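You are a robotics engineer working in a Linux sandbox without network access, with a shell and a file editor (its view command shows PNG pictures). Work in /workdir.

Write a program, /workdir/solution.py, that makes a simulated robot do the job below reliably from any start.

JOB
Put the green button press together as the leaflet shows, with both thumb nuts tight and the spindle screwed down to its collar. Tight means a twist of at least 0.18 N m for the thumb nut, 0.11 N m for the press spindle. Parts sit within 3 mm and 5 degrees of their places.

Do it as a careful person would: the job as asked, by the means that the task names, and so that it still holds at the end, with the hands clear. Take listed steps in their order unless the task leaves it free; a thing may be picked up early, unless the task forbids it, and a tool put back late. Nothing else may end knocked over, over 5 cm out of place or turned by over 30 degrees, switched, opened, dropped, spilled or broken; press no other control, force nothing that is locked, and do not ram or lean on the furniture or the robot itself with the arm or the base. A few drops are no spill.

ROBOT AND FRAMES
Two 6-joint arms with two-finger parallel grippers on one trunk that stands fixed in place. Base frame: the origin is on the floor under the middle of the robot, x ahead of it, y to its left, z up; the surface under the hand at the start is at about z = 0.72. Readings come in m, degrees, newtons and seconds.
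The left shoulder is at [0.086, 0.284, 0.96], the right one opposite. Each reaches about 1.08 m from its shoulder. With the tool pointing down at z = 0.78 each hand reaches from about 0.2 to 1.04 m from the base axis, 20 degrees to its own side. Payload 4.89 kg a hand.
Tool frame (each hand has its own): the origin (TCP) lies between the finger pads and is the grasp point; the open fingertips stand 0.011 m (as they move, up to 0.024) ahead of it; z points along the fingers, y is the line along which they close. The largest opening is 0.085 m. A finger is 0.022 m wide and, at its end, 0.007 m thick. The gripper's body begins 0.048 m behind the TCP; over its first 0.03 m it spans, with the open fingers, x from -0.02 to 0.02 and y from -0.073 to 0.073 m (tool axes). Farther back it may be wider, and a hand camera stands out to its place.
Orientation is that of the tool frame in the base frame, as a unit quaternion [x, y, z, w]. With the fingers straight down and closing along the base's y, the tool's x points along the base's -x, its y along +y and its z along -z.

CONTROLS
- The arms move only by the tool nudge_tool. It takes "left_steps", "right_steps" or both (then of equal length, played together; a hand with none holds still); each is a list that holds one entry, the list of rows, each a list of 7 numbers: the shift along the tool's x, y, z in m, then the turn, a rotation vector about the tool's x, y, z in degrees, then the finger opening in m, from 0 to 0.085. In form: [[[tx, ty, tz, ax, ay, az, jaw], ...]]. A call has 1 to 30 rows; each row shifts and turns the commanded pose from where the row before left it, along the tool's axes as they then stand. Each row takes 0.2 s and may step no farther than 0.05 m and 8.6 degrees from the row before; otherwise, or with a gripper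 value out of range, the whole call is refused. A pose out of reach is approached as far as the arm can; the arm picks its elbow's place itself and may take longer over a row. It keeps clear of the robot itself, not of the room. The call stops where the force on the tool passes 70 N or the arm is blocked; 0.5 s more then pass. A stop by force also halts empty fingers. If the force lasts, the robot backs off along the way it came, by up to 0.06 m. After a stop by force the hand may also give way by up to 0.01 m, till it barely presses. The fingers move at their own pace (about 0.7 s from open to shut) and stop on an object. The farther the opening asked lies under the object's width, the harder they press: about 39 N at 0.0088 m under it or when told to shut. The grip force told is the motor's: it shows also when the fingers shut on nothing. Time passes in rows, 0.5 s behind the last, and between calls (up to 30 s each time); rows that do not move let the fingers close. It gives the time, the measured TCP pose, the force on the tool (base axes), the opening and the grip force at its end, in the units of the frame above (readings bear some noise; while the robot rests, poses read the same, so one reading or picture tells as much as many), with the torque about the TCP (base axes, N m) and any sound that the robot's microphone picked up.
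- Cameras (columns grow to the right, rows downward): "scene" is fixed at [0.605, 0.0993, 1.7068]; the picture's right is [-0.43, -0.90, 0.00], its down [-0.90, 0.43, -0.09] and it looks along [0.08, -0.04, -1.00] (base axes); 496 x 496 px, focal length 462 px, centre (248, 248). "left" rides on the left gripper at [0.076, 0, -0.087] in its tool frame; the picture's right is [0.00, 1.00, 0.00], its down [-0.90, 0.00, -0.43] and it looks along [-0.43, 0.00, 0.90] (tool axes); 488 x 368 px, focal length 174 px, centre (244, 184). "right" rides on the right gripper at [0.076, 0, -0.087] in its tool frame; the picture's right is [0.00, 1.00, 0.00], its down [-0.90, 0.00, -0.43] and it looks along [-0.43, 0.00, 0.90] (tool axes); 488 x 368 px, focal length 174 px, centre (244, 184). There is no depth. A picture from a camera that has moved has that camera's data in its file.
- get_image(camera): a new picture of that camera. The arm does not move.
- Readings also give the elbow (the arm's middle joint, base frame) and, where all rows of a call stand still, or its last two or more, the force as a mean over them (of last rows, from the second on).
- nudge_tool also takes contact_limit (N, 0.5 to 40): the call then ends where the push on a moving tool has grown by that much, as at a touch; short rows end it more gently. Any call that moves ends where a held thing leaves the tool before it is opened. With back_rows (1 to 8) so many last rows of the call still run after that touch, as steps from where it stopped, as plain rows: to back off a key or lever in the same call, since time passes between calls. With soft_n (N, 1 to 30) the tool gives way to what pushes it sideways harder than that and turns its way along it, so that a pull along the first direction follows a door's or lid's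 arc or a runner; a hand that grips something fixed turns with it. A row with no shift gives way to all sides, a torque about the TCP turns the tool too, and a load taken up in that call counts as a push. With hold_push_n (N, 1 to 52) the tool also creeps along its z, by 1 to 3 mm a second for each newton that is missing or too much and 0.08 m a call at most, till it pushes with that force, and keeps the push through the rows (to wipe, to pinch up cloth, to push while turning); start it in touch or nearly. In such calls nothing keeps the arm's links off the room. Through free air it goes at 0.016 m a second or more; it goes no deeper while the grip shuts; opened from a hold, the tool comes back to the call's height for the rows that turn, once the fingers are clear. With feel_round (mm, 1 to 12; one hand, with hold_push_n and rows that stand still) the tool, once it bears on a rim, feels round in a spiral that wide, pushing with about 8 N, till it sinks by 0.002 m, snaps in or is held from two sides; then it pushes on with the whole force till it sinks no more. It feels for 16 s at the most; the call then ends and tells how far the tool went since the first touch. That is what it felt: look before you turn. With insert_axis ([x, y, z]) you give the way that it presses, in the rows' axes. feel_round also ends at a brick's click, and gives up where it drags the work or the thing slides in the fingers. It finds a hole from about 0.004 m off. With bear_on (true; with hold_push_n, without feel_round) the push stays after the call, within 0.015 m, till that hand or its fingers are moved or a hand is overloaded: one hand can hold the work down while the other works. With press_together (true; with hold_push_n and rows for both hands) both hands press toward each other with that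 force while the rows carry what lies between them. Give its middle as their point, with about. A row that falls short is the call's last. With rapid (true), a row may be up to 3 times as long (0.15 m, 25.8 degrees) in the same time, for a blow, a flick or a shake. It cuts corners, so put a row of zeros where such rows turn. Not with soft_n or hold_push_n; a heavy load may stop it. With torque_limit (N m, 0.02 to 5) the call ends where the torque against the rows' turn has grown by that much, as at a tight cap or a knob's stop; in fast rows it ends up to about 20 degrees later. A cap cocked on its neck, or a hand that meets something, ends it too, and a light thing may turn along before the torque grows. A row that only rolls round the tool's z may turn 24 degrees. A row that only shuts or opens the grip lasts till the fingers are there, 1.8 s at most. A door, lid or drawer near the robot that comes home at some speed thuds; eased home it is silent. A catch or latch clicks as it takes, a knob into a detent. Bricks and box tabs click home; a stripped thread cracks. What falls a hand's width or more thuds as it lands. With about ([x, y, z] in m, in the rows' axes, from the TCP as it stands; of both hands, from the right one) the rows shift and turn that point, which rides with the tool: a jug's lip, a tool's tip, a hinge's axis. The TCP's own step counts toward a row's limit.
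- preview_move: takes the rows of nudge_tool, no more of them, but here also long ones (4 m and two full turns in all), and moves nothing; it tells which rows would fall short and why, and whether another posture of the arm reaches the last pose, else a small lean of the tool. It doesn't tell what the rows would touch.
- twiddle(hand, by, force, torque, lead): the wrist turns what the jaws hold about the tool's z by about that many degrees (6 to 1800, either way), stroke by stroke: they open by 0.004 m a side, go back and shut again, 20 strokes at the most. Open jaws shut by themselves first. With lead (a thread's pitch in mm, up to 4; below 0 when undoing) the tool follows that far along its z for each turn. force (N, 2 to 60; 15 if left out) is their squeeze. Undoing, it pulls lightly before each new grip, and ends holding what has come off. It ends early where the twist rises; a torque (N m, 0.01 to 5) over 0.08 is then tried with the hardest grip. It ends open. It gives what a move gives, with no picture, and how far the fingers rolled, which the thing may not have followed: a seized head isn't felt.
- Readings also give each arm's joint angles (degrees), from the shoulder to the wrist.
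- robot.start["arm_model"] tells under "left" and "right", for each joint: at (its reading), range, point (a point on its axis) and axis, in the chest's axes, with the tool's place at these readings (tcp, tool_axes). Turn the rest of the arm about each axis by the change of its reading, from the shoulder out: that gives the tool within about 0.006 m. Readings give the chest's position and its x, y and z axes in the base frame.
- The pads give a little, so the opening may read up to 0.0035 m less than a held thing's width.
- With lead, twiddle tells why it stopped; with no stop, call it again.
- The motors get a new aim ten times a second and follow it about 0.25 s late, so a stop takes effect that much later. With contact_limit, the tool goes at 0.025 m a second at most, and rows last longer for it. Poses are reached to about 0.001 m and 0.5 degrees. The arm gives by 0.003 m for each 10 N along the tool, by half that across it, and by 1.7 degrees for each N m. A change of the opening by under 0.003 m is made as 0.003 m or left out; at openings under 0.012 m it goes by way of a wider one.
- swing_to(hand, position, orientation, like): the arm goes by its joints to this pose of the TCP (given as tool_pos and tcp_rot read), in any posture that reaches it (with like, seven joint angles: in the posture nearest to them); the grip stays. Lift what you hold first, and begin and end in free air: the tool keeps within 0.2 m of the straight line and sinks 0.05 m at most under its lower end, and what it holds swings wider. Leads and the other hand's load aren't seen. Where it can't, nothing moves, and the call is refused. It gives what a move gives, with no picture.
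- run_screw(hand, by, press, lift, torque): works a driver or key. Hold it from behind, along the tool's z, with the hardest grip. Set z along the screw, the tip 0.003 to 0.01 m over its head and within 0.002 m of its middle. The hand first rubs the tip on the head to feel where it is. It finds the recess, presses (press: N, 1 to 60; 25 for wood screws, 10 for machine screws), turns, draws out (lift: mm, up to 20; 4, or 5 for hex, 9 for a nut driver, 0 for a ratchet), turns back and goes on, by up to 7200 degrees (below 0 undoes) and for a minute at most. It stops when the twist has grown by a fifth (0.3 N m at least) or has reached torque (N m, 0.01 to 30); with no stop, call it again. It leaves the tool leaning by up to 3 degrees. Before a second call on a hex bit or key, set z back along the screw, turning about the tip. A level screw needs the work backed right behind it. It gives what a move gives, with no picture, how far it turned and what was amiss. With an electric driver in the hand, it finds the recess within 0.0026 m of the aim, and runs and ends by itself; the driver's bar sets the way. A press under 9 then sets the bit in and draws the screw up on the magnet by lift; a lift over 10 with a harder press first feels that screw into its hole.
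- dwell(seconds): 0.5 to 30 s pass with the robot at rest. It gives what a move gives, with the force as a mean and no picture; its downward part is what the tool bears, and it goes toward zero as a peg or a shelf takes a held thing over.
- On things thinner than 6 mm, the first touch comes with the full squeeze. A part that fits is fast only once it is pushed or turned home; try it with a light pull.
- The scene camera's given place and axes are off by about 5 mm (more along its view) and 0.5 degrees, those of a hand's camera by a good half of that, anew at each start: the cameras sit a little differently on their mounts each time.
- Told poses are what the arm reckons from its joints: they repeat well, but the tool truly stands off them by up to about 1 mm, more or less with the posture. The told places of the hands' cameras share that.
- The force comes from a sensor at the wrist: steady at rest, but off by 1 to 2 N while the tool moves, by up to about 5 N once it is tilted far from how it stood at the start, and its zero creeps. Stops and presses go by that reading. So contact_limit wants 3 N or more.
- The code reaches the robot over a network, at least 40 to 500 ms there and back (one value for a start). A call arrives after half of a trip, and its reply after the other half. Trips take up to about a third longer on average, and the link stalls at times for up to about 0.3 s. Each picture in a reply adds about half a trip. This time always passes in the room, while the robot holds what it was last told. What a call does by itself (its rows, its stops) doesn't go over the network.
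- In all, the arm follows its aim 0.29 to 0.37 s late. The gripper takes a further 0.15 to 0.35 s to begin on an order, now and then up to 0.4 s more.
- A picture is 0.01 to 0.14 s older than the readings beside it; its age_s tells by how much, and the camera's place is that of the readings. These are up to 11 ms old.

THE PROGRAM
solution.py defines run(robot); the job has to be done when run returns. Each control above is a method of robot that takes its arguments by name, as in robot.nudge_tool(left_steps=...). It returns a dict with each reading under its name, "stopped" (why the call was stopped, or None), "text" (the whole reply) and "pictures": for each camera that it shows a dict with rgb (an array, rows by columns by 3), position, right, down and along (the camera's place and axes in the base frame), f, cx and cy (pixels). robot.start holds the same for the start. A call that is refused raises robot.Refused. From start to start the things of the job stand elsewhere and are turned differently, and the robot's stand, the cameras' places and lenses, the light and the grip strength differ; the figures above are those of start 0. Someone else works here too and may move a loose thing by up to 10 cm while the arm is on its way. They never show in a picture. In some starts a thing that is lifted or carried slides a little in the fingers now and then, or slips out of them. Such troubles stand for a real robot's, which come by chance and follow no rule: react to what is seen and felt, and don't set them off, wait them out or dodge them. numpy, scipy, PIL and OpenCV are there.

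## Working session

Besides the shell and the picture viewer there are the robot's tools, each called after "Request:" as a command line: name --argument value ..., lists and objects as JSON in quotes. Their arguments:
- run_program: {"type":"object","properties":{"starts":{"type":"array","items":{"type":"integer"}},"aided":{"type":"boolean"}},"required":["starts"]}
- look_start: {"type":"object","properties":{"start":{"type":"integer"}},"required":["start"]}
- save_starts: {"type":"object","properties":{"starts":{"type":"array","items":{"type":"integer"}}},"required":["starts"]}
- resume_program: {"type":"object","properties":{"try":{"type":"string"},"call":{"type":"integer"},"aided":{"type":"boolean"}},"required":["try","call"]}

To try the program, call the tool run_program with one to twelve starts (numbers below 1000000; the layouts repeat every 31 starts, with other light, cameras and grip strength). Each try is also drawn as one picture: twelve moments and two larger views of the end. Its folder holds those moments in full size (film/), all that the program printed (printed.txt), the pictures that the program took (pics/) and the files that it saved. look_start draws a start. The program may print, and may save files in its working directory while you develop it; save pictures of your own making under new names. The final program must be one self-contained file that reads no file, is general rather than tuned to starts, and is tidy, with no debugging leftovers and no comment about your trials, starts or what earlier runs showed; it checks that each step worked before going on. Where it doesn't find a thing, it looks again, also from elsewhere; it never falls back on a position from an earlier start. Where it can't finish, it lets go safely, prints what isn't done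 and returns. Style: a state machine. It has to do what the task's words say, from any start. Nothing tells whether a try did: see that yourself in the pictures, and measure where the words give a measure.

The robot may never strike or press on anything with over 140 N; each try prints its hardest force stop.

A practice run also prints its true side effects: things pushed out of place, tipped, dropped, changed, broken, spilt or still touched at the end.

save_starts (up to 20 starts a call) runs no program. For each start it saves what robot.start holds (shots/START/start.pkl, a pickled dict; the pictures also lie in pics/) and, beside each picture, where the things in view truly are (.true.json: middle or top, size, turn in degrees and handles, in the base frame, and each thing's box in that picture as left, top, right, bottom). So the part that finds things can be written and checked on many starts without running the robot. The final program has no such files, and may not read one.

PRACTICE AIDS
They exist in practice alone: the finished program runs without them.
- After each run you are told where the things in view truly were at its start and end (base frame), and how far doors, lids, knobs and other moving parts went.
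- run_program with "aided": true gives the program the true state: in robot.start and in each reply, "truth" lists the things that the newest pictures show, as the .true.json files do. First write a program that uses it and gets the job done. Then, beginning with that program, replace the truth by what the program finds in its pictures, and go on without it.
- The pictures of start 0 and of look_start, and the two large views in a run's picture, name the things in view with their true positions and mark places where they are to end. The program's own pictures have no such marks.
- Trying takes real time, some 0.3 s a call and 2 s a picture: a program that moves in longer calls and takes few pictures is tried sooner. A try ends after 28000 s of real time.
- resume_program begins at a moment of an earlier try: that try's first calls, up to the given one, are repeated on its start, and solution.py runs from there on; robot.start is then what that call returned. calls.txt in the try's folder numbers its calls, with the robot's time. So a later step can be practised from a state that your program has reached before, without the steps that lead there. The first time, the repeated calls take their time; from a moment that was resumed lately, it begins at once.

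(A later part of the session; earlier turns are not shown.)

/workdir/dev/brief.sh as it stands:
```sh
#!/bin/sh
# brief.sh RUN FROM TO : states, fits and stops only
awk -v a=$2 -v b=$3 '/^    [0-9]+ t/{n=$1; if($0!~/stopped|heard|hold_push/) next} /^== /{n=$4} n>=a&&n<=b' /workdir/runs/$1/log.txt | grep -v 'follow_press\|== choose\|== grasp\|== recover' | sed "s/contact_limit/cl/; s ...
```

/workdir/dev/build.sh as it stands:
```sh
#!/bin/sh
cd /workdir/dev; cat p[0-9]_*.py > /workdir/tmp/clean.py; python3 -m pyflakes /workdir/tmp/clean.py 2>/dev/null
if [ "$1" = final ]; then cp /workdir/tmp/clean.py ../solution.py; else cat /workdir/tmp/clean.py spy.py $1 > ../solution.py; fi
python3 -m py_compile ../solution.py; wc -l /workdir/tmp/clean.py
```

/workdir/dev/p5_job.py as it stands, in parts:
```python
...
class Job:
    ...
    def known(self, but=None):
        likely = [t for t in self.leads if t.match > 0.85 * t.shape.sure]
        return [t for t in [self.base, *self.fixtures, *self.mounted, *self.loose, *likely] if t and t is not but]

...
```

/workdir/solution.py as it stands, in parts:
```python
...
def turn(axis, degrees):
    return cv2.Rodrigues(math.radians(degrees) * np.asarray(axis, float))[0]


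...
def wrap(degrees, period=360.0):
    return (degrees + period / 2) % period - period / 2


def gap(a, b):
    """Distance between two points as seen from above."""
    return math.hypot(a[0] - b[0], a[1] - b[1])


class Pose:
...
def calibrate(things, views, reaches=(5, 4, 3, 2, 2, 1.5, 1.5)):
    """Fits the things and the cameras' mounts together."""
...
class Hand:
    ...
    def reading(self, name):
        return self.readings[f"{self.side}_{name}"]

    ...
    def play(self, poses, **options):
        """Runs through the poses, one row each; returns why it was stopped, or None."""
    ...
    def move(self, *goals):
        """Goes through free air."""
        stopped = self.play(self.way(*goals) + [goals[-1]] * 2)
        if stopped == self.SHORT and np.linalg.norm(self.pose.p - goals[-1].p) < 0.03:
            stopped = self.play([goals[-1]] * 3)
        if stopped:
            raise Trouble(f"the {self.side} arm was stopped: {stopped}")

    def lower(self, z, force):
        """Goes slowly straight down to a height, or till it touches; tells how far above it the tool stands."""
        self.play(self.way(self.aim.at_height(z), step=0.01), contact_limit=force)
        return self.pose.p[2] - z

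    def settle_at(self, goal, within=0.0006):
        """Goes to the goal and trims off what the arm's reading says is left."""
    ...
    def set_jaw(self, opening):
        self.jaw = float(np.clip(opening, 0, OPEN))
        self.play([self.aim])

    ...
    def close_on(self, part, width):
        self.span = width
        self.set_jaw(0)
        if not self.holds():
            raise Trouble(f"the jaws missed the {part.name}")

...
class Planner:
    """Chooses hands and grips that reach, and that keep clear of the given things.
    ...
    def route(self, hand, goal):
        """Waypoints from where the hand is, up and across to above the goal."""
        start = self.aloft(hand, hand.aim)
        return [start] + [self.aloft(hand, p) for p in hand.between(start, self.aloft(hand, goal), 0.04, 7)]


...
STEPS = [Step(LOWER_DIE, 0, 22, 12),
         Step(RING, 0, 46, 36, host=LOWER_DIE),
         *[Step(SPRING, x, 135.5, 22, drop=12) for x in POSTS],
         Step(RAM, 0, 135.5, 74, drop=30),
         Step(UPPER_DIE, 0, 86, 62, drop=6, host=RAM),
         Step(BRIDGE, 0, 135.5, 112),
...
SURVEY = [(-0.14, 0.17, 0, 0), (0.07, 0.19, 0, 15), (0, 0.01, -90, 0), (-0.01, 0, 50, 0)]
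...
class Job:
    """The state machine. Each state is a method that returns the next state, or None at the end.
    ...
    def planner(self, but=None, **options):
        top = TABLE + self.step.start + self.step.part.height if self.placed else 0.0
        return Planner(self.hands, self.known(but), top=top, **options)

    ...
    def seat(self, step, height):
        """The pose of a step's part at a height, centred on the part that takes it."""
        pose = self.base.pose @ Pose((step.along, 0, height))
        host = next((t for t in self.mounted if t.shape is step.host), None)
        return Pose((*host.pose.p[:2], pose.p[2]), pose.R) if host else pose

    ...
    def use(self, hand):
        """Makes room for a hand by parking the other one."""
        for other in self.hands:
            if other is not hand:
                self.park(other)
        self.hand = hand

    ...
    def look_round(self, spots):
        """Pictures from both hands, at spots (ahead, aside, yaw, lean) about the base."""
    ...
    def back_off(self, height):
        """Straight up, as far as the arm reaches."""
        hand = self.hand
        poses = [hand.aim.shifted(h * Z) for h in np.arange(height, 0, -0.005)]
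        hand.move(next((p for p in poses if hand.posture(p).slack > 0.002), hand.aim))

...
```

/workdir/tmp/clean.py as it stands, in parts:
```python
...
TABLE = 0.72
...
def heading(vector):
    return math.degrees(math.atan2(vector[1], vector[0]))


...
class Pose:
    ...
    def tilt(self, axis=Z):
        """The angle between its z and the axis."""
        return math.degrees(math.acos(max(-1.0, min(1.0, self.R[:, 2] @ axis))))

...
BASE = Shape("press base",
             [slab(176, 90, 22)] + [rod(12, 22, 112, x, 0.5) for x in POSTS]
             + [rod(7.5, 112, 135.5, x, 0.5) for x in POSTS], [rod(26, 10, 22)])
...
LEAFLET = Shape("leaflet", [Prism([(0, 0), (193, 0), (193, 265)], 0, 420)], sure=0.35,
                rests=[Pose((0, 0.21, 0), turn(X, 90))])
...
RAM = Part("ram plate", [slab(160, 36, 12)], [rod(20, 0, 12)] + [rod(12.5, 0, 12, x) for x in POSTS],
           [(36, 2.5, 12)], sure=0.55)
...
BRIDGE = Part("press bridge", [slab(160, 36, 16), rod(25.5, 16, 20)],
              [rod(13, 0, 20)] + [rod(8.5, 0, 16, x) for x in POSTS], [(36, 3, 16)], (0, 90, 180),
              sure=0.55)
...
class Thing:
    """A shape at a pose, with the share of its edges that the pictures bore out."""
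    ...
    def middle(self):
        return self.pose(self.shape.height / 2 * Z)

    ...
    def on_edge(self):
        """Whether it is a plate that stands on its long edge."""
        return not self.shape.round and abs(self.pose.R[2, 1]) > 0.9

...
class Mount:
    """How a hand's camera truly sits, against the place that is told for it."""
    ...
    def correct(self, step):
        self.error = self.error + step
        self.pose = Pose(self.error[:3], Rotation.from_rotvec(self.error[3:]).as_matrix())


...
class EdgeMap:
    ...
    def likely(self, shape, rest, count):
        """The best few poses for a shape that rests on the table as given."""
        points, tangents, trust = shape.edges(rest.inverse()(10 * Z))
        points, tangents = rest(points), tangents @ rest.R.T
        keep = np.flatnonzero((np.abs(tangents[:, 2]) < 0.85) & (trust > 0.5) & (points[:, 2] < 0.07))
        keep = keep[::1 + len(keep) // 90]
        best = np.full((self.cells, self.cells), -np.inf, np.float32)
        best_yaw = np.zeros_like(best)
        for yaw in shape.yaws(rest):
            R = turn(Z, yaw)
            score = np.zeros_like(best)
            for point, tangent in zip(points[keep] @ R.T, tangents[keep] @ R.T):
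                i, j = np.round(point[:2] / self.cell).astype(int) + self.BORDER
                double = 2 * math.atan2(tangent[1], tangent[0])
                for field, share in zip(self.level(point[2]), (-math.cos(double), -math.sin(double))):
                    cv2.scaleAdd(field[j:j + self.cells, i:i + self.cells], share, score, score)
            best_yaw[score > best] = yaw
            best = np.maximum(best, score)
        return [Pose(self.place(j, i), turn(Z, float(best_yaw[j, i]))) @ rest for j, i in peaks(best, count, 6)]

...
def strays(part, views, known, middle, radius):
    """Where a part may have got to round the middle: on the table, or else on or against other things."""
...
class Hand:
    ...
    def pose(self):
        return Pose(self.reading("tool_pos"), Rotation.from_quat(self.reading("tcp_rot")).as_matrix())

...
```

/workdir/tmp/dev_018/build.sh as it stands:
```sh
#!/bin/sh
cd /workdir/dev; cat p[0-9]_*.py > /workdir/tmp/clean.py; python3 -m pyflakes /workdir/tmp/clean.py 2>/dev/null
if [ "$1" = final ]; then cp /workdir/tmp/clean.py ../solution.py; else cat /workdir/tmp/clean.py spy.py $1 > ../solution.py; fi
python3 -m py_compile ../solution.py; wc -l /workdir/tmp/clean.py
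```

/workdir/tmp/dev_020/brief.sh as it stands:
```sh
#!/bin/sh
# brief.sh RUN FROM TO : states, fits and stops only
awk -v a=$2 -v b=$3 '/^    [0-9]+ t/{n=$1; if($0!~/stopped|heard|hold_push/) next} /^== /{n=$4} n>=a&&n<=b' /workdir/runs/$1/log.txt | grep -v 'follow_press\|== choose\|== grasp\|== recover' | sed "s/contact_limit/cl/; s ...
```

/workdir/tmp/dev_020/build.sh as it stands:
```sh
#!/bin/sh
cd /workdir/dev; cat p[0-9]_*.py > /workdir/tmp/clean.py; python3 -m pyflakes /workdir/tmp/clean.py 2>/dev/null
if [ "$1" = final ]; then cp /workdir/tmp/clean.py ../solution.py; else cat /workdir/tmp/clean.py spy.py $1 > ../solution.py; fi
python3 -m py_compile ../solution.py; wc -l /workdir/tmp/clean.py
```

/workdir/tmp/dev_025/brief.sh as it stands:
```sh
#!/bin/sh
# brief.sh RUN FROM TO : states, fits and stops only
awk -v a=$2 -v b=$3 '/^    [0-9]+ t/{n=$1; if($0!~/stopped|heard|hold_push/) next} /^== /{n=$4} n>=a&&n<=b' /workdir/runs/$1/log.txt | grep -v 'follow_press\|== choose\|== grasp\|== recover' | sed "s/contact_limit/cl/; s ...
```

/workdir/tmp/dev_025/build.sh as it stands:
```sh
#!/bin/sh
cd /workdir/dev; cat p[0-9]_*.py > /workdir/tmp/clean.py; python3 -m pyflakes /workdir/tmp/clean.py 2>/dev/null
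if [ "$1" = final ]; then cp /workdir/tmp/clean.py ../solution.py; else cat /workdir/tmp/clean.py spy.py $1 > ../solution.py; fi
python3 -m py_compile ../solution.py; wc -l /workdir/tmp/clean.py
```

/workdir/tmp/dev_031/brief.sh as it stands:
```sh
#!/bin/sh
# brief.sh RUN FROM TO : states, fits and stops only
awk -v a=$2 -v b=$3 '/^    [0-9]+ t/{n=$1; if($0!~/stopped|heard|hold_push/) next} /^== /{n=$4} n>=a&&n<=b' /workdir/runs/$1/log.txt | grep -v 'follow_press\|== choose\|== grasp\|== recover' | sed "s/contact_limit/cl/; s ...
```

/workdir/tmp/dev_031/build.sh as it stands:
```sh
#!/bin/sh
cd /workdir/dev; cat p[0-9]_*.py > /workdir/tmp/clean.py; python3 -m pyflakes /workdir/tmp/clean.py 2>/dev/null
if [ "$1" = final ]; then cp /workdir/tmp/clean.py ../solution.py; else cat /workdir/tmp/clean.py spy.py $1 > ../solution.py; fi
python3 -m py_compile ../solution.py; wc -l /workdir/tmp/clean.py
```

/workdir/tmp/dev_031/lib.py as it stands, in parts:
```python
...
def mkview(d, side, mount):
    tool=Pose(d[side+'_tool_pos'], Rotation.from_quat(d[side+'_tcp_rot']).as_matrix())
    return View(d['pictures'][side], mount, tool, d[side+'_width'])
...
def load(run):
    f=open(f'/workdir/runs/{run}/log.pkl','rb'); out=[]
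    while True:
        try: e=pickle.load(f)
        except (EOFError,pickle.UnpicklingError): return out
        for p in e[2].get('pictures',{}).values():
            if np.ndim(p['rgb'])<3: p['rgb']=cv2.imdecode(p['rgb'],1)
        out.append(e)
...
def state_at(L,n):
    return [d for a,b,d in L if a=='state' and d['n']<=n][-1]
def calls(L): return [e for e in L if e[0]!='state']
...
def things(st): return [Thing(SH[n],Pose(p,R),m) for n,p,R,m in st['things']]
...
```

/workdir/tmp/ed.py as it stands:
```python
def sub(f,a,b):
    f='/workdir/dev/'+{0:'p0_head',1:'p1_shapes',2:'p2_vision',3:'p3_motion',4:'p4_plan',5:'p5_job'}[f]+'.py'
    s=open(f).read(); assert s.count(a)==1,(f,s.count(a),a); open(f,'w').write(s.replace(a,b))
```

```bash
cd /workdir; awk '/^== tip_over/{on=1} /^== approach/{if(on)exit} on' runs/037_start382/log.txt | cut -c1-150; dev/brief.sh 037_start382 0 400 150 | grep -v "take_stock\|spindle" | head -70
```

```text
== tip_over call 121 step 6
    122 t730 l 10  p(636.6 232.8 794.9) F(0.3 -0.1 -0.2) M[0.01, 0.05, 0.0] w29.1 
    123 t732 l 3 {'contact_limit': 8} p(636.8 232.4 769.6) F(0.5 0.3 -0.4) M[-0.05, 0.06, -0.01] w29.1 
    124 t734 l 1  p(636.8 232.4 769.7) F(0.6 0.4 -0.2) M[-0.06, 0.05, 0.0] w16.0 
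    125 t736 l 9 {'contact_limit': 20} p(669.6 226.5 763.3) F(-0.6 -1.7 -0.1) M[0.28, -0.06, -0.16] w16.0 
    126 t738 l 1  p(669.7 226.6 763.2) F(-0.1 -1.5 -0.7) M[0.16, -0.02, -0.16] w29.6 
    127 t740 l 3  p(689.1 223.7 786.1) F(-0.8 -2.0 -0.5) M[0.19, 0.0, -0.19] w29.6 
    128 t741 l 3  p(689.0 222.8 816.8) F(-0.5 -1.8 -0.2) M[0.18, 0.01, -0.18] w29.6 
== examine call 128 step 6
    129 t748 l 30  p(663.5 197.0 903.5) F(0.1 0.4 -0.8) M[-0.05, 0.04, -0.03] w84.8 
    130 t752 l 14  p(654.8 188.7 799.1) F(0.5 0.4 -0.2) M[-0.07, 0.07, -0.02] w84.8 
    132 t758 l 26  p(655.4 188.6 801.5) F(0.8 1.5 0.0) M[-0.21, 0.09, -0.07] w84.8 
    134 t764 l 26  p(655.0 188.3 789.6) F(0.0 0.3 -0.1) M[-0.06, 0.0, -0.02] w84.8 
  fit[identify] press bridge m0.74 at(652.3 188.1 730.0) d(-2.3 0.1 -0.0) r(-0.0 -0.0 -0.9)
  seen press bridge flat0.74 m0.74 at(652.3 188.1 730.0) t0
== choose call 135 step 6
== find_base 2 step 0
search 2 leaflet:0.62(1027 39 720) leaflet:0.46(443 -612 720)
== survey 6 step 6
fit[survey] press base m0.56 at(834 74 787) d(-0 0 -0) r(-0 -0 0)
search 2 leaflet:0.69(1027 39 720) leaflet:0.38(444 -606 720)
strays press bridge 
== seek 24 step 6
strays press bridge 
seen press bridge flat0.11 m0.11 at(835 74 842) t1
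== seek 69 step 6
strays press bridge 0.43(627 192 737)t90
seen press bridge flat0.11 m0.11 at(836 75 842) t2
== examine 114 step 6
fit[identify] press bridge m0.65 at(627 192 737) d(0 -0 0) r(-0 0 0)
seen press bridge flat0.65 m0.65 at(627 192 737) t90
== tip_over 121 step 6
== examine 128 step 6
fit[identify] press bridge m0.74 at(652 188 730) d(-2 0 -0) r(-0 -0 -0)
seen press bridge flat0.74 m0.74 at(652 188 730) t0
== approach 135 step 6 tilt 0 direct True w36 lean 0/0 cost 0.7
fit[approach] press bridge m0.82 at(652 188 729) d(0 0 0) r(-0 0 0)
141 t778 l 4  p(653 189 806) F(-0 0 -1) w25 row 4: the held thing left the tool
!!  grasp Trouble('the press bridge slipped out of the fingers')
== look_near 143 step 6
strays press bridge 0.77(640 195 730)t0
== examine 150 step 6
fit[identify] press bridge m0.75 at(640 195 730) d(-0 0 -0) r(-0 -0 -0)
seen press bridge flat0.75 m0.75 at(640 195 730) t0
== approach 157 step 6 tilt 0 direct True w36 lean 0/0 cost 0.7
fit[approach] press bridge m0.82 at(640 195 729) d(0 0 -0) r(-0 0 0)
== carry 163 step 6
fit[see_hold] press bridge m0.69 at(-0 -0 16) d(0 -0 0) r(-0 -0 -0)
== insert 167 step 6
170 t854 l 4 {'cl': 4} p(835 74 858) F(0 0 -2) w36 row 4 touch
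== check 172 step 6
fit[find_on_press] press bridge m0.77 at(835 74 841) d(-0 -0 -0) r(-0 -0 0)
fit[find_on_press] press bridge m0.47 at(834 75 845) d(-0 1 -0) r(1 -0 0)
seen press bridge flat0.77 m0.77 at(835 74 841) t0
== finish 176 step 7
```

```bash
cd /workdir; cat > tmp/t20.py <<'EOF'
exec(open('/workdir/dev/lib.py').read())
for run,spans in (('037_start382',[(6,24),(24,69),(69,114)]),('036_start382',[(10,28),(90,135),(135,180)])):
    L=load(run); C=calls(L)
    for a,b in spans:
        st=state_at(L,b); known=[t for t in things(st) if t.shape is not BRIDGE]
        V=[]
        for n in range(a+1,b+1):
            if C[n][0]=='get_image':
                m=Mount(); m.correct(st['mounts'][C[n][1]['camera']=='right']); V.append(mkview(C[n][2],C[n][1]['camera'],m))
        t0=time.time(); f=strays(BRIDGE,V,known,known[0].pose.p,0.45)
        print(run,a,len(V),[(round(t.match,2),t.middle.round(3),round(t.pose.tilt())) for t in f],round(time.time()-t0,1))
EOF
python3 tmp/t20.py; cat > /tmp/e.py <<'EOF'
exec(open('/workdir/tmp/ed.py').read())
sub(2, """        keep = np.flatnonzero((np.abs(tangents[:, 2]) < 0.85) & (trust > 0.5) & (points[:, 2] < 0.07))
""", """        clear = (trust > 0.5) | Thing(shape, rest).on_edge
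        keep = np.flatnonzero((np.abs(tangents[:, 2]) < 0.85) & clear & (points[:, 2] < 0.07))
""")
sub(2, "        return not self.shape.round and abs(self.pose.R[2, 1]) > 0.9", "        return self.shape in (RAM, BRIDGE) and abs(self.pose.R[2, 1]) > 0.9")
EOF
python3 /tmp/e.py; python3 tmp/t20.py
```

```text
037_start382 6 8 [] 10.6
037_start382 24 22 [] 20.4
037_start382 69 22 [(np.float64(0.42), array([0.63, 0.19, 0.74]), 90)] 19.6
036_start382 10 8 [] 10.1
036_start382 90 22 [(np.float64(0.42), array([0.66, 0.19, 0.74]), 90)] 19.3
036_start382 135 22 [(np.float64(0.43), array([0.66, 0.19, 0.74]), 90)] 19.9
037_start382 6 8 [(np.float64(0.67), array([0.63, 0.19, 0.74]), 89)] 11.2
037_start382 24 22 [(np.float64(0.44), array([0.63, 0.19, 0.74]), 92)] 19.8
037_start382 69 22 [(np.float64(0.43), array([0.63, 0.19, 0.74]), 90)] 18.8
036_start382 10 8 [(np.float64(0.68), array([0.63, 0.19, 0.74]), 90)] 9.0
036_start382 90 22 [(np.float64(0.42), array([0.66, 0.19, 0.74]), 90)] 16.9
036_start382 135 22 [(np.float64(0.43), array([0.66, 0.19, 0.74]), 90)] 16.8
```

```bash
cd /workdir; dev/build.sh final; awk 'length>120' solution.py; cp solution.py tmp/final_038.py
```

```text
1656 /workdir/tmp/clean.py
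```

Request:
run_program --starts '[399,401,402,403,404,405,406,409,411,412,414,416]'

```text
start 399: the program ran to its end; ended at 1131 s after 471 calls; force stops 0; side effects: none; picture: runs/038_start399/film.png
truly, at the start (base frame, m): lower die middle [0.755, -0.312, 0.737], turned -43.0 degrees; die ring middle [0.96, -0.333, 0.731], turned -121.0 degrees; die spring middle [0.593, -0.02, 0.746], turned -154.0 degrees; die spring middle [0.711, 0.095, 0.746], turned 163.0 degrees; ram plate middle [0.601, 0.2, 0.726], turned -1.0 degrees; upper die middle [0.639, 0.075, 0.737], turned 63.0 degrees; press bridge middle [0.872, 0.195, 0.73], turned -85.0 degrees; thumb nut middle [0.682, -0.102, 0.727], turned -170.0 degrees; thumb nut middle [0.896, -0.087, 0.727], turned -154.0 degrees; press spindle middle [0.688, -0.189, 0.736], turned -7.0 degrees; large flower button middle [0.705, -0.419, 0.724], turned 106.0 degrees; large flower button middle [0.789, -0.421, 0.724], turned -125.0 degrees; brooch back middle [0.69, -0.54, 0.735], turned -95.0 degrees; large flower button middle [0.876, -0.42, 0.724], turned 4.0 degrees; press base middle [0.785, -0.025, 0.788], turned -90.0 degrees; brooch back middle [0.69, -0.605, 0.735], turned 4.0 degrees
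truly, at the end (base frame, m): lower die middle [0.785, -0.025, 0.749], turned -2.0 degrees; die ring middle [0.785, -0.025, 0.767], turned -88.0 degrees; die spring middle [0.786, 0.035, 0.768], turned -145.0 degrees; die spring middle [0.786, -0.085, 0.768], turned 152.0 degrees; ram plate middle [0.786, -0.024, 0.8], turned -90.0 degrees; upper die middle [0.786, -0.024, 0.799], turned 47.0 degrees; press bridge middle [0.785, -0.024, 0.842], turned -90.0 degrees; thumb nut middle [0.785, -0.085, 0.855], turned -50.0 degrees; thumb nut middle [0.785, 0.035, 0.855], turned 127.0 degrees; press spindle middle [0.785, -0.024, 0.856], turned -50.0 degrees; brooch back middle [0.69, -0.54, 0.735], turned -95.0 degrees; large flower button middle [0.705, -0.419, 0.724], turned 106.0 degrees; brooch back middle [0.69, -0.605, 0.735], turned 4.0 degrees
Setback: the jaws missed the thumb nut.
The press is put together.

start 401: the program ran to its end; ended at 1039 s after 432 calls; force stops 0; side effects: none; picture: runs/038_start401/film.png
truly, at the start (base frame, m): lower die middle [0.733, -0.235, 0.737], turned 58.0 degrees; die ring middle [0.76, -0.157, 0.731], turned -8.0 degrees; die spring middle [0.906, 0.142, 0.746], turned 130.0 degrees; die spring middle [0.663, 0.15, 0.746], turned 69.0 degrees; ram plate middle [0.903, 0.003, 0.726], turned 100.0 degrees; upper die middle [0.803, -0.299, 0.737], turned -107.0 degrees; press bridge middle [0.803, 0.204, 0.73], turned -99.0 degrees; thumb nut middle [0.566, -0.278, 0.727], turned 124.0 degrees; thumb nut middle [0.654, -0.267, 0.727], turned -81.0 degrees; press spindle middle [0.624, -0.027, 0.736], turned -110.0 degrees; large flower button middle [0.705, -0.419, 0.724], turned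 106.0 degrees; press base middle [0.785, -0.025, 0.788], turned -90.0 degrees; large flower button middle [0.789, -0.421, 0.724], turned -125.0 degrees; brooch back middle [0.69, -0.54, 0.735], turned -95.0 degrees; spindle block middle [0.875, -0.155, 0.74], turned -90.0 degrees; large flower button middle [0.876, -0.42, 0.724], turned 4.0 degrees
truly, at the end (base frame, m): lower die middle [0.785, -0.025, 0.749], turned 91.0 degrees; die ring middle [0.785, -0.026, 0.767], turned -2.0 degrees; die spring middle [0.785, -0.085, 0.768], turned 115.0 degrees; die spring middle [0.785, 0.035, 0.768], turned 63.0 degrees; ram plate middle [0.786, -0.026, 0.8], turned 90.0 degrees; upper die middle [0.786, -0.026, 0.799], turned 38.0 degrees; press bridge middle [0.786, -0.025, 0.842], turned 90.0 degrees; thumb nut middle [0.785, 0.035, 0.855], turned -94.0 degrees; thumb nut middle [0.785, -0.085, 0.855], turned 53.0 degrees; press spindle middle [0.786, -0.025, 0.856], turned 144.0 degrees; brooch back middle [0.69, -0.54, 0.735], turned -95.0 degrees; large flower button middle [0.705, -0.419, 0.724], turned 106.0 degrees; brooch back middle [0.69, -0.605, 0.735], turned 4.0 degrees
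Setback: the upper die slipped out of the fingers.
The press is put together.

start 402: the program ran to its end; ended at 1362 s after 546 calls; force stops 0; side effects: none; picture: runs/038_start402/film.png
truly, at the start (base frame, m): lower die middle [0.659, -0.154, 0.737], turned 131.0 degrees; die ring middle [0.694, 0.159, 0.731], turned 162.0 degrees; die spring middle [0.738, -0.127, 0.746], turned -172.0 degrees; die spring middle [0.522, -0.003, 0.746], turned 65.0 degrees; ram plate middle [0.602, 0.18, 0.726], turned -141.0 degrees; upper die middle [0.885, -0.155, 0.737], turned -18.0 degrees; press bridge middle [0.634, -0.034, 0.73], turned -112.0 degrees; thumb nut middle [0.999, -0.036, 0.727], turned -159.0 degrees; thumb nut middle [0.799, -0.141, 0.727], turned 109.0 degrees; press spindle middle [0.994, -0.153, 0.736], turned -120.0 degrees; press base middle [0.785, 0.042, 0.788], turned -45.0 degrees; press leaflet middle [0.999, 0.244, 0.853], turned -46.0 degrees
truly, at the end (base frame, m): lower die middle [0.785, 0.042, 0.749], turned 137.0 degrees; die ring middle [0.785, 0.042, 0.767], turned 159.0 degrees; die spring middle [0.742, 0.085, 0.768], turned 101.0 degrees; die spring middle [0.827, 0.0, 0.768], turned 77.0 degrees; ram plate middle [0.785, 0.042, 0.8], turned 135.0 degrees; upper die middle [0.785, 0.042, 0.799], turned 147.0 degrees; press bridge middle [0.784, 0.042, 0.842], turned 135.0 degrees; thumb nut middle [0.827, 0.0, 0.855], turned -84.0 degrees; thumb nut middle [0.742, 0.085, 0.855], turned -126.0 degrees; press spindle middle [0.784, 0.042, 0.856], turned -133.0 degrees
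Setback: the lower die is not where it was.
Setback: the lower die slipped out of the fingers.
Setback: the die spring slipped out of the fingers.
Setback: the upper die slipped out of the fingers.
The press is put together.

start 403: the program ran to its end; ended at 1294 s after 512 calls; force stops 0; side effects: none; picture: runs/038_start403/film.png
truly, at the start (base frame, m): lower die middle [0.739, -0.137, 0.737], turned 42.0 degrees; die ring middle [0.644, 0.135, 0.731], turned -59.0 degrees; die spring middle [0.683, 0.302, 0.746], turned 93.0 degrees; die spring middle [0.646, 0.219, 0.746], turned -175.0 degrees; ram plate middle [0.794, 0.283, 0.726], turned -91.0 degrees; upper die middle [0.616, 0.052, 0.737], turned -95.0 degrees; press bridge middle [0.917, 0.165, 0.73], turned 114.0 degrees; thumb nut middle [0.897, -0.154, 0.727], turned 64.0 degrees; thumb nut middle [0.615, -0.137, 0.727], turned 125.0 degrees; press spindle middle [0.707, 0.03, 0.736], turned -30.0 degrees; large flower button middle [0.705, -0.319, 0.724], turned 106.0 degrees; large flower button middle [0.789, -0.321, 0.724], turned -125.0 degrees; brooch back middle [0.69, -0.44, 0.735], turned -95.0 degrees; large flower button middle [0.876, -0.32, 0.724], turned 4.0 degrees; spindle block middle [0.875, -0.055, 0.74], turned -90.0 degrees; brooch back middle [0.69, -0.505, 0.735], turned 4.0 degrees
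truly, at the end (base frame, m): lower die middle [0.784, 0.075, 0.749], turned 59.0 degrees; die ring middle [0.785, 0.076, 0.767], turned -81.0 degrees; die spring middle [0.785, 0.015, 0.768], turned 74.0 degrees; die spring middle [0.786, 0.135, 0.768], turned 126.0 degrees; ram plate middle [0.786, 0.075, 0.8], turned 90.0 degrees; upper die middle [0.786, 0.076, 0.799], turned -114.0 degrees; press bridge middle [0.785, 0.075, 0.842], turned 90.0 degrees; thumb nut middle [0.785, 0.135, 0.855], turned -166.0 degrees; thumb nut middle [0.785, 0.015, 0.855], turned -109.0 degrees; press spindle middle [0.785, 0.075, 0.856], turned -103.0 degrees; brooch back middle [0.69, -0.44, 0.735], turned -95.0 degrees; brooch back middle [0.69, -0.505, 0.735], turned 4.0 degrees; large flower button middle [0.705, -0.319, 0.724], turned 106.0 degrees
Setback: the die spring slipped out of the fingers.
Setback: the thumb nut slipped out of the fingers.
Setback: the thumb nut slipped out of the fingers.
The press is put together.

start 404: the program ran to its end; ended at 920 s after 399 calls; force stops 0; side effects: none; picture: runs/038_start404/film.png
truly, at the start (base frame, m): lower die middle [0.764, -0.231, 0.737], turned 99.0 degrees; die ring middle [0.742, -0.129, 0.731], turned 96.0 degrees; die spring middle [0.574, 0.175, 0.746], turned 59.0 degrees; die spring middle [0.639, -0.055, 0.746], turned 84.0 degrees; ram plate middle [0.633, 0.272, 0.726], turned -24.0 degrees; upper die middle [0.865, -0.228, 0.737], turned 43.0 degrees; press bridge middle [0.809, 0.251, 0.73], turned 139.0 degrees; thumb nut middle [0.58, -0.1, 0.727], turned 167.0 degrees; thumb nut middle [0.756, -0.297, 0.727], turned 152.0 degrees; press spindle middle [0.867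, -0.003, 0.736], turned 66.0 degrees; large flower button middle [0.655, -0.369, 0.724], turned 106.0 degrees; large flower button middle [0.739, -0.371, 0.724], turned -125.0 degrees; spindle block middle [0.825, -0.105, 0.74], turned -90.0 degrees; large flower button middle [0.826, -0.37, 0.724], turned 4.0 degrees; brooch back middle [0.64, -0.49, 0.735], turned -95.0 degrees; press base middle [0.735, 0.025, 0.788], turned -90.0 degrees
truly, at the end (base frame, m): lower die middle [0.735, 0.025, 0.749], turned 129.0 degrees; die ring middle [0.735, 0.026, 0.767], turned 116.0 degrees; die spring middle [0.735, -0.035, 0.768], turned 50.0 degrees; die spring middle [0.735, 0.084, 0.768], turned 98.0 degrees; ram plate middle [0.735, 0.026, 0.8], turned -90.0 degrees; upper die middle [0.736, 0.026, 0.799], turned 77.0 degrees; press bridge middle [0.736, 0.025, 0.842], turned 90.0 degrees; thumb nut middle [0.735, 0.085, 0.855], turned -70.0 degrees; thumb nut middle [0.735, -0.035, 0.855], turned -76.0 degrees; press spindle middle [0.736, 0.025, 0.856], turned -171.0 degrees; brooch back middle [0.64, -0.49, 0.735], turned -95.0 degrees; brooch back middle [0.64, -0.555, 0.735], turned 4.0 degrees; large flower button middle [0.655, -0.369, 0.724], turned 106.0 degrees; brooch jig middle [0.727, -0.555, 0.728], turned -90.0 degrees; large flower button middle [0.739, -0.371, 0.724], turned -125.0 degrees
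The press is put together.

start 405: the program ran to its end; ended at 880 s after 384 calls; force stops 0; side effects: none; picture: runs/038_start405/film.png
truly, at the start (base frame, m): lower die middle [0.642, -0.076, 0.737], turned 123.0 degrees; die ring middle [0.746, -0.269, 0.731], turned 100.0 degrees; die spring middle [0.832, -0.129, 0.746], turned 54.0 degrees; die spring middle [0.648, 0.013, 0.746], turned 146.0 degrees; ram plate middle [0.714, 0.131, 0.726], turned -106.0 degrees; upper die middle [0.584, -0.228, 0.737], turned 112.0 degrees; press bridge middle [0.798, 0.15, 0.73], turned 94.0 degrees; thumb nut middle [0.847, -0.352, 0.727], turned 97.0 degrees; thumb nut middle [0.835, -0.065, 0.727], turned -148.0 degrees; press spindle middle [0.477, -0.248, 0.736], turned -78.0 degrees; large flower button middle [0.655, -0.469, 0.724], turned 106.0 degrees; large flower button middle [0.739, -0.471, 0.724], turned -125.0 degrees; spindle block middle [0.825, -0.205, 0.74], turned -90.0 degrees; large flower button middle [0.826, -0.47, 0.724], turned 4.0 degrees; brooch back middle [0.64, -0.59, 0.735], turned -95.0 degrees; press base middle [0.735, -0.075, 0.788], turned -90.0 degrees
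truly, at the end (base frame, m): lower die middle [0.735, -0.075, 0.749], turned 141.0 degrees; die ring middle [0.735, -0.074, 0.767], turned 137.0 degrees; die spring middle [0.735, -0.015, 0.768], turned 42.0 degrees; die spring middle [0.735, -0.135, 0.768], turned 126.0 degrees; ram plate middle [0.734, -0.075, 0.8], turned -90.0 degrees; press bridge middle [0.734, -0.076, 0.842], turned 90.0 degrees; thumb nut middle [0.735, -0.015, 0.855], turned -123.0 degrees; thumb nut middle [0.735, -0.135, 0.855], turned -75.0 degrees; press spindle middle [0.734, -0.076, 0.856], turned -151.0 degrees; large flower button middle [0.655, -0.469, 0.724], turned 106.0 degrees; brooch back middle [0.64, -0.59, 0.735], turned -95.0 degrees; large flower button middle [0.739, -0.471, 0.724], turned -125.0 degrees
The press is put together.

start 406: the program ran to its end; ended at 967 s after 405 calls; force stops 0; side effects: none; picture: runs/038_start406/film.png
truly, at the start (base frame, m): lower die middle [0.59, 0.035, 0.737], turned 70.0 degrees; die ring middle [0.945, 0.036, 0.731], turned -108.0 degrees; die spring middle [0.974, 0.108, 0.746], turned 83.0 degrees; die spring middle [0.759, 0.165, 0.746], turned 48.0 degrees; ram plate middle [0.706, -0.02, 0.726], turned 57.0 degrees; upper die middle [0.94, -0.241, 0.737], turned 17.0 degrees; press bridge middle [0.927, 0.171, 0.73], turned 11.0 degrees; thumb nut middle [0.643, -0.16, 0.727], turned -116.0 degrees; thumb nut middle [0.59, -0.207, 0.727], turned 77.0 degrees; press spindle middle [0.834, -0.27, 0.736], turned -170.0 degrees; large flower button middle [0.755, -0.419, 0.724], turned 106.0 degrees
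truly, at the end (base frame, m): lower die middle [0.835, -0.026, 0.749], turned 67.0 degrees; die ring middle [0.835, -0.026, 0.767], turned 177.0 degrees; die spring middle [0.835, -0.085, 0.768], turned 75.0 degrees; die spring middle [0.835, 0.034, 0.768], turned 48.0 degrees; ram plate middle [0.836, -0.026, 0.8], turned 90.0 degrees; upper die middle [0.836, -0.026, 0.799], turned 50.0 degrees; press bridge middle [0.836, -0.026, 0.842], turned -90.0 degrees; thumb nut middle [0.835, -0.085, 0.855], turned -4.0 degrees; thumb nut middle [0.835, 0.035, 0.855], turned -160.0 degrees; press spindle middle [0.836, -0.026, 0.856], turned -153.0 degrees; brooch back middle [0.74, -0.54, 0.735], turned -95.0 degrees; large flower button middle [0.755, -0.419, 0.724], turned 106.0 degrees
The press is put together.

start 409: the program ran to its end; ended at 992 s after 393 calls; force stops 0; side effects: none; picture: runs/038_start409/film.png
truly, at the start (base frame, m): lower die middle [0.684, -0.118, 0.737], turned 21.0 degrees; die ring middle [0.644, 0.05, 0.731], turned -63.0 degrees; die spring middle [0.627, 0.222, 0.746], turned 63.0 degrees; die spring middle [0.732, 0.272, 0.746], turned 85.0 degrees; ram plate middle [0.754, 0.148, 0.726], turned -164.0 degrees; upper die middle [0.946, -0.149, 0.737], turned -119.0 degrees; press bridge middle [0.905, 0.193, 0.73], turned -70.0 degrees; thumb nut middle [0.613, -0.073, 0.727], turned 126.0 degrees; thumb nut middle [0.801, -0.199, 0.727], turned -104.0 degrees; press spindle middle [0.901, 0.014, 0.736], turned 133.0 degrees; large flower button middle [0.705, -0.419, 0.724], turned 106.0 degrees; press base middle [0.785, -0.025, 0.788], turned -90.0 degrees
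truly, at the end (base frame, m): lower die middle [0.785, -0.026, 0.749], turned 40.0 degrees; die ring middle [0.785, -0.026, 0.767], turned -83.0 degrees; die spring middle [0.785, -0.085, 0.768], turned 27.0 degrees; die spring middle [0.785, 0.034, 0.768], turned 64.0 degrees; ram plate middle [0.785, -0.026, 0.8], turned 90.0 degrees; upper die middle [0.784, -0.025, 0.799], turned -96.0 degrees; press bridge middle [0.784, -0.025, 0.842], turned -90.0 degrees; thumb nut middle [0.785, 0.035, 0.855], turned -106.0 degrees; thumb nut middle [0.785, -0.085, 0.855], turned 31.0 degrees; press spindle middle [0.784, -0.025, 0.856], turned 170.0 degrees; brooch back middle [0.69, -0.54, 0.735], turned -95.0 degrees; large flower button middle [0.705, -0.419, 0.724], turned 106.0 degrees; brooch back middle [0.69, -0.605, 0.735], turned 4.0 degrees
The press is put together.

start 411: the program ran to its end; ended at 1052 s after 425 calls; force stops 0; side effects: none; picture: runs/038_start411/film.png
truly, at the start (base frame, m): lower die middle [0.967, -0.118, 0.737], turned 172.0 degrees; die ring middle [0.867, -0.081, 0.731], turned -45.0 degrees; die spring middle [0.538, -0.057, 0.746], turned 49.0 degrees; die spring middle [0.827, 0.125, 0.746], turned -52.0 degrees; ram plate middle [0.601, 0.182, 0.726], turned 96.0 degrees; upper die middle [0.625, 0.02, 0.737], turned 61.0 degrees; press bridge middle [0.713, 0.274, 0.73], turned -26.0 degrees; thumb nut middle [0.685, -0.187, 0.727], turned 61.0 degrees; thumb nut middle [0.772, -0.157, 0.727], turned -48.0 degrees; press spindle middle [0.715, -0.093, 0.736], turned -171.0 degrees
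truly, at the end (base frame, m): lower die middle [0.785, 0.042, 0.749], turned -161.0 degrees; die ring middle [0.785, 0.043, 0.767], turned -46.0 degrees; die spring middle [0.743, 0.085, 0.768], turned 57.0 degrees; die spring middle [0.828, 0.0, 0.768], turned -60.0 degrees; ram plate middle [0.785, 0.043, 0.8], turned 135.0 degrees; upper die middle [0.785, 0.044, 0.799], turned 74.0 degrees; press bridge middle [0.785, 0.043, 0.842], turned -45.0 degrees; thumb nut middle [0.743, 0.085, 0.855], turned -169.0 degrees; thumb nut middle [0.827, 0.0, 0.855], turned 91.0 degrees; press spindle middle [0.785, 0.043, 0.856], turned -104.0 degrees
Setback: the die ring slipped out of the fingers.
The press is put together.

start 412: the program ran to its end; ended at 1061 s after 448 calls; force stops 0; side effects: none; picture: runs/038_start412/film.png
truly, at the start (base frame, m): lower die middle [0.626, -0.21, 0.737], turned 54.0 degrees; die ring middle [0.665, -0.123, 0.731], turned 153.0 degrees; die spring middle [0.812, 0.065, 0.746], turned -19.0 degrees; die spring middle [0.729, 0.079, 0.746], turned -140.0 degrees; ram plate middle [0.778, 0.179, 0.726], turned -169.0 degrees; upper die middle [0.968, -0.115, 0.737], turned 161.0 degrees; press bridge middle [0.945, 0.07, 0.73], turned 80.0 degrees; thumb nut middle [0.86, -0.392, 0.727], turned 24.0 degrees; thumb nut middle [0.726, -0.165, 0.727], turned -65.0 degrees; press spindle middle [0.957, -0.296, 0.736], turned -110.0 degrees; large flower button middle [0.755, -0.469, 0.724], turned 106.0 degrees; press base middle [0.835, -0.075, 0.788], turned -90.0 degrees; spindle block middle [0.925, -0.205, 0.74], turned -90.0 degrees; large flower button middle [0.839, -0.471, 0.724], turned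 -125.0 degrees; brooch back middle [0.74, -0.59, 0.735], turned -95.0 degrees
truly, at the end (base frame, m): lower die middle [0.835, -0.075, 0.749], turned 69.0 degrees; die ring middle [0.834, -0.075, 0.767], turned 172.0 degrees; die spring middle [0.834, -0.135, 0.768], turned -29.0 degrees; die spring middle [0.835, -0.015, 0.768], turned -142.0 degrees; ram plate middle [0.835, -0.075, 0.8], turned -90.0 degrees; upper die middle [0.835, -0.074, 0.799], turned -180.0 degrees; press bridge middle [0.835, -0.075, 0.842], turned 90.0 degrees; thumb nut middle [0.835, -0.015, 0.855], turned 139.0 degrees; thumb nut middle [0.835, -0.135, 0.855], turned 48.0 degrees; press spindle middle [0.835, -0.075, 0.856], turned -167.0 degrees; large flower button middle [0.755, -0.469, 0.724], turned 106.0 degrees
Setback: the die ring slipped out of the fingers.
Setback: the upper die slipped out of the fingers.
The press is put together.

start 414: the program ran to its end; ended at 1151 s after 419 calls; force stops 0; side effects: none; picture: runs/038_start414/film.png
truly, at the start (base frame, m): lower die middle [0.635, -0.042, 0.737], turned -74.0 degrees; die ring middle [0.71, 0.005, 0.731], turned -48.0 degrees; die spring middle [0.728, -0.071, 0.746], turned -90.0 degrees; die spring middle [0.634, 0.046, 0.746], turned -23.0 degrees; ram plate middle [0.8, 0.227, 0.726], turned -6.0 degrees; upper die middle [0.789, -0.341, 0.737], turned -105.0 degrees; press bridge middle [0.763, 0.147, 0.73], turned -176.0 degrees; thumb nut middle [0.804, -0.28, 0.727], turned 73.0 degrees; thumb nut middle [0.873, -0.254, 0.727], turned -146.0 degrees; press spindle middle [0.944, -0.023, 0.736], turned -117.0 degrees; large flower button middle [0.755, -0.419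, 0.724], turned 106.0 degrees; large flower button middle [0.839, -0.421, 0.724], turned -125.0 degrees; spindle block middle [0.925, -0.155, 0.74], turned -90.0 degrees; large flower button middle [0.926, -0.42, 0.724], turned 4.0 degrees; press base middle [0.835, -0.025, 0.788], turned -90.0 degrees; brooch back middle [0.74, -0.54, 0.735], turned -95.0 degrees
truly, at the end (base frame, m): lower die middle [0.835, -0.025, 0.749], turned -74.0 degrees; die ring middle [0.836, -0.025, 0.767], turned -41.0 degrees; die spring middle [0.835, -0.085, 0.768], turned -90.0 degrees; die spring middle [0.836, 0.034, 0.768], turned -31.0 degrees; ram plate middle [0.835, -0.026, 0.8], turned -90.0 degrees; upper die middle [0.836, -0.026, 0.799], turned -75.0 degrees; press bridge middle [0.836, -0.025, 0.842], turned -90.0 degrees; thumb nut middle [0.835, 0.035, 0.855], turned -153.0 degrees; thumb nut middle [0.835, -0.085, 0.855], turned -21.0 degrees; press spindle middle [0.836, -0.025, 0.856], turned 102.0 degrees; brooch back middle [0.74, -0.54, 0.735], turned -95.0 degrees; large flower button middle [0.755, -0.419, 0.724], turned 106.0 degrees
Setback: something is in the way of the ram plate.
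The press is put together.

start 416: the program ran to its end; ended at 1355 s after 546 calls; force stops 0; side effects: none; picture: runs/038_start416/film.png
truly, at the start (base frame, m): lower die middle [0.694, 0.098, 0.737], turned -151.0 degrees; die ring middle [0.762, -0.179, 0.731], turned 33.0 degrees; die spring middle [0.815, -0.138, 0.746], turned 81.0 degrees; die spring middle [0.552, 0.112, 0.746], turned -92.0 degrees; ram plate middle [0.782, 0.222, 0.726], turned 81.0 degrees; upper die middle [0.974, -0.154, 0.737], turned 42.0 degrees; press bridge middle [0.605, -0.013, 0.73], turned 150.0 degrees; thumb nut middle [0.974, -0.049, 0.727], turned 29.0 degrees; thumb nut middle [0.747, -0.069, 0.727], turned -3.0 degrees; press spindle middle [0.856, -0.224, 0.736], turned 176.0 degrees; press base middle [0.856, 0.043, 0.788], turned -45.0 degrees; press leaflet middle [1.061, 0.242, 0.853], turned -46.0 degrees
truly, at the end (base frame, m): lower die middle [0.856, 0.042, 0.749], turned -151.0 degrees; die ring middle [0.856, 0.043, 0.767], turned 17.0 degrees; die spring middle [0.813, 0.086, 0.768], turned 97.0 degrees; die spring middle [0.898, 0.0, 0.768], turned -98.0 degrees; ram plate middle [0.855, 0.043, 0.8], turned -45.0 degrees; upper die middle [0.855, 0.044, 0.799], turned 29.0 degrees; press bridge middle [0.855, 0.044, 0.842], turned -45.0 degrees; thumb nut middle [0.897, 0.0, 0.855], turned 126.0 degrees; thumb nut middle [0.813, 0.085, 0.855], turned 129.0 degrees; press spindle middle [0.855, 0.044, 0.856], turned -149.0 degrees
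Setback: the press bridge slipped out of the fingers.
Setback: the press bridge slipped out of the fingers.
The press is put together.
```

```bash
cd /workdir; cat > dev/e15.py <<'EOF'
_init = Job.__init__
def init(self, robot):
    robot.start['pictures'] = {s: robot.get_image(camera=s)['pictures'][s] for s in ('left', 'right')}
    _init(self, robot)
Job.__init__ = init
def survey(self):
    calibrate([self.base], self.look_round(SURVEY))
    for step in STEPS: self.mounted.append(Thing(step.part, self.seat(step, step.home)))
    for k in (7, 8, 9):
        step, thing = STEPS[k], self.mounted[k]
        stroke = Planner(self.hands, self.known(thing)).stroke(thing)
        self.use(stroke.hand); hand = self.hand
        tool = lambda a, up=0: Pose(thing.pose.p + up * Z, turn(Z, stroke.yaw - 60 + a)) @ stroke.grip
        hand.jaw = step.part.width + Planner.PLAY
        hand.move(*self.planner().route(hand, tool(0, 0.03))); hand.settle_at(tool(0, 0.03)); hand.lower(tool(0).p[2], 8)
        def yaw():
            r = self.robot.get_image(camera=hand.side)['truth']
            r = r['things'] if isinstance(r, dict) else r
            return min((t for t in r if t['name'] == step.part.name), key=lambda t: gap(t['centre'], thing.pose.p))['yaw']
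        twist = lambda: (np.array(hand.reading('moment')) + np.cross(hand.pose.p - thing.pose.p, hand.reading('contact_force')))[2]
        hand.play([hand.aim] * 3); zero, first = twist(), yaw(); hand.close_on(step.part, step.part.width); out = []
        for a in range(2, 60, 2):
            hand.play([tool(a - 1), tool(a)]); moved = wrap(yaw() - first)
            if moved > 0.5: out.append(f'{moved:.0f}:{zero - twist():.2f}')
            if moved > 16: break
        print(step.part.name, first, 'grip', hand.reading('gripper_force'), 'undone:twist', *out)
        hand.set_jaw(step.part.width + 0.008); self.back_off(0.04)
    return self.finish
Job.survey = survey
EOF
dev/build.sh e15.py; tail -1 runs/038_start403/calls.txt
```

```text
1656 /workdir/tmp/clean.py
512 1293.5 s nudge_tool
```

View /workdir/runs/038_start405/film.png

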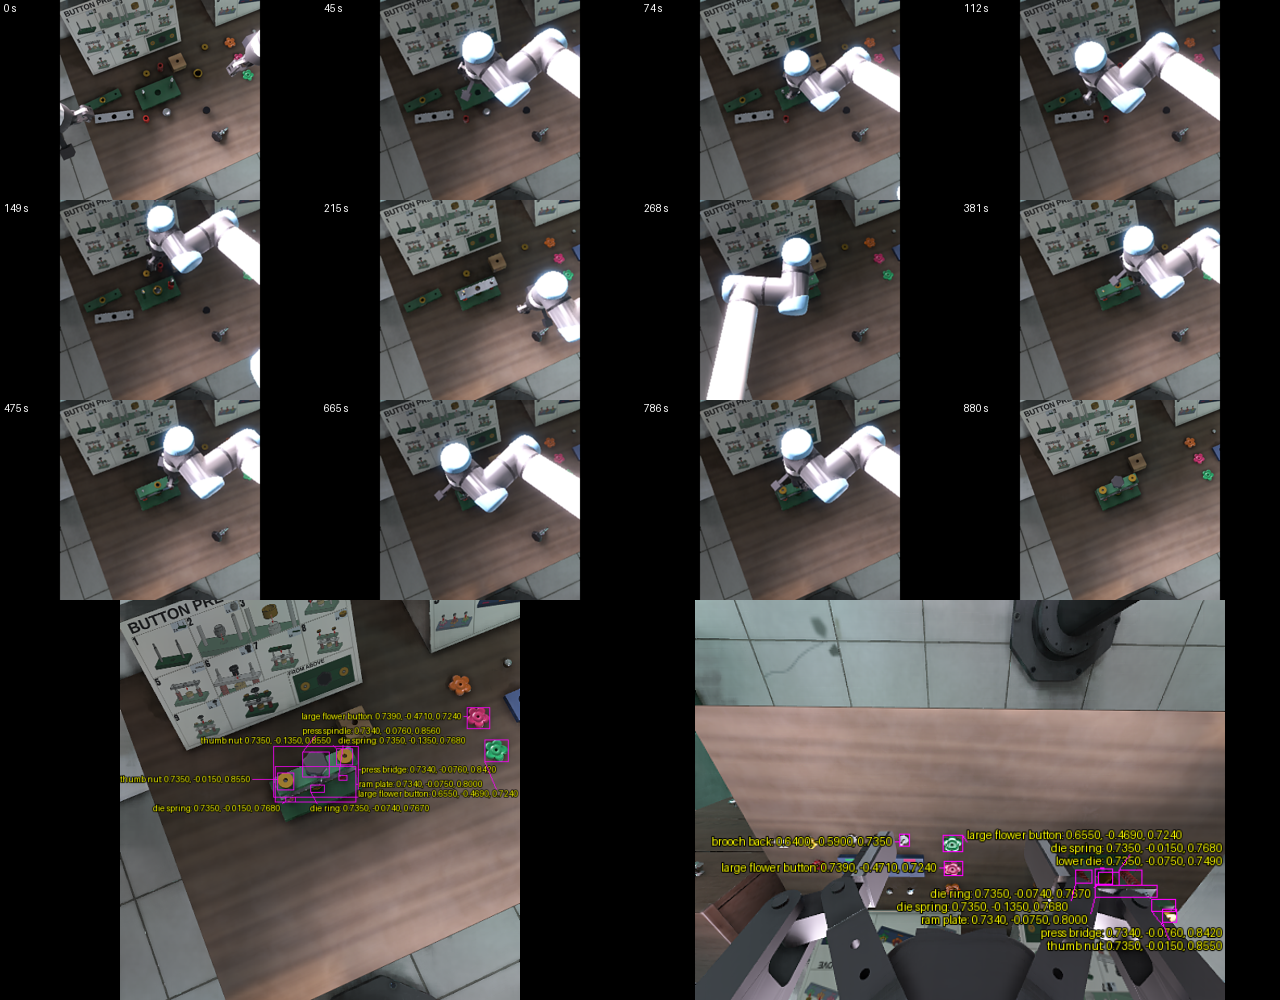

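Request:
resume_program --try "038_start403" --call 512 --aided true

```text
start 403: the program ran to its end; ended at 1328 s after 20 calls; force stops 0; side effects: none; picture: runs/039_start403/film.png
truly, at the start (base frame, m): lower die middle [0.739, -0.137, 0.737], turned 42.0 degrees; die ring middle [0.644, 0.135, 0.731], turned -59.0 degrees; die spring middle [0.683, 0.302, 0.746], turned 93.0 degrees; die spring middle [0.646, 0.219, 0.746], turned -175.0 degrees; ram plate middle [0.794, 0.283, 0.726], turned -91.0 degrees; upper die middle [0.616, 0.052, 0.737], turned -95.0 degrees; press bridge middle [0.917, 0.165, 0.73], turned 114.0 degrees; thumb nut middle [0.897, -0.154, 0.727], turned 64.0 degrees; thumb nut middle [0.615, -0.137, 0.727], turned 125.0 degrees; press spindle middle [0.707, 0.03, 0.736], turned -30.0 degrees; large flower button middle [0.705, -0.319, 0.724], turned 106.0 degrees; large flower button middle [0.789, -0.321, 0.724], turned -125.0 degrees; brooch back middle [0.69, -0.44, 0.735], turned -95.0 degrees; large flower button middle [0.876, -0.32, 0.724], turned 4.0 degrees; spindle block middle [0.875, -0.055, 0.74], turned -90.0 degrees; brooch back middle [0.69, -0.505, 0.735], turned 4.0 degrees
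truly, at the end (base frame, m): lower die middle [0.784, 0.075, 0.749], turned 59.0 degrees; die ring middle [0.785, 0.076, 0.767], turned -81.0 degrees; die spring middle [0.785, 0.015, 0.768], turned 74.0 degrees; die spring middle [0.786, 0.135, 0.768], turned 126.0 degrees; ram plate middle [0.786, 0.075, 0.8], turned 90.0 degrees; upper die middle [0.786, 0.076, 0.799], turned -114.0 degrees; press bridge middle [0.785, 0.075, 0.842], turned 90.0 degrees; thumb nut middle [0.785, 0.135, 0.855], turned -166.0 degrees; thumb nut middle [0.785, 0.015, 0.855], turned -109.0 degrees; press spindle middle [0.785, 0.075, 0.856], turned -103.0 degrees; brooch back middle [0.69, -0.44, 0.735], turned -95.0 degrees; brooch back middle [0.69, -0.505, 0.735], turned 4.0 degrees; brooch back middle [0.69, -0.57, 0.735], turned 103.0 degrees; large flower button middle [0.705, -0.319, 0.724], turned 106.0 degrees
The press base was not found.
Not done: lower die, die ring, die spring, die spring, ram plate, upper die, press bridge, thumb nut, thumb nut, press spindle
```

```bash
cd /workdir; cat >> dev/e15.py <<'EOF'
def find_base(self):
    r = self.robot.get_image(camera='scene')['truth']
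    r = r['things'] if isinstance(r, dict) else r
    a, b = [np.array(t['centre']) for t in r if t['name'] == 'thumb nut']
    self.base = Thing(BASE, Pose((*(a + b)[:2] / 2, TABLE), turn(Z, heading(a - b))))
    self.bench = Pose(self.base.pose.p, turn(Z, wrap(heading(self.base.pose.R[:, 1]), 180)))
    self.fixtures = [Thing(LEAFLET, self.bench @ Pose((0.16, 0.02, 0)) @ LEAFLET.rests[0])]
    return self.survey
Job.find_base = find_base
EOF
sed -i '/calibrate(\[self.base\], self.look_round/d' dev/e15.py; dev/build.sh e15.py; tail -qn1 runs/038_start{416,402,405}/calls.txt
```

```text
1656 /workdir/tmp/clean.py
546 1354.6 s nudge_tool
546 1361.5 s nudge_tool
384 880.2 s nudge_tool
```

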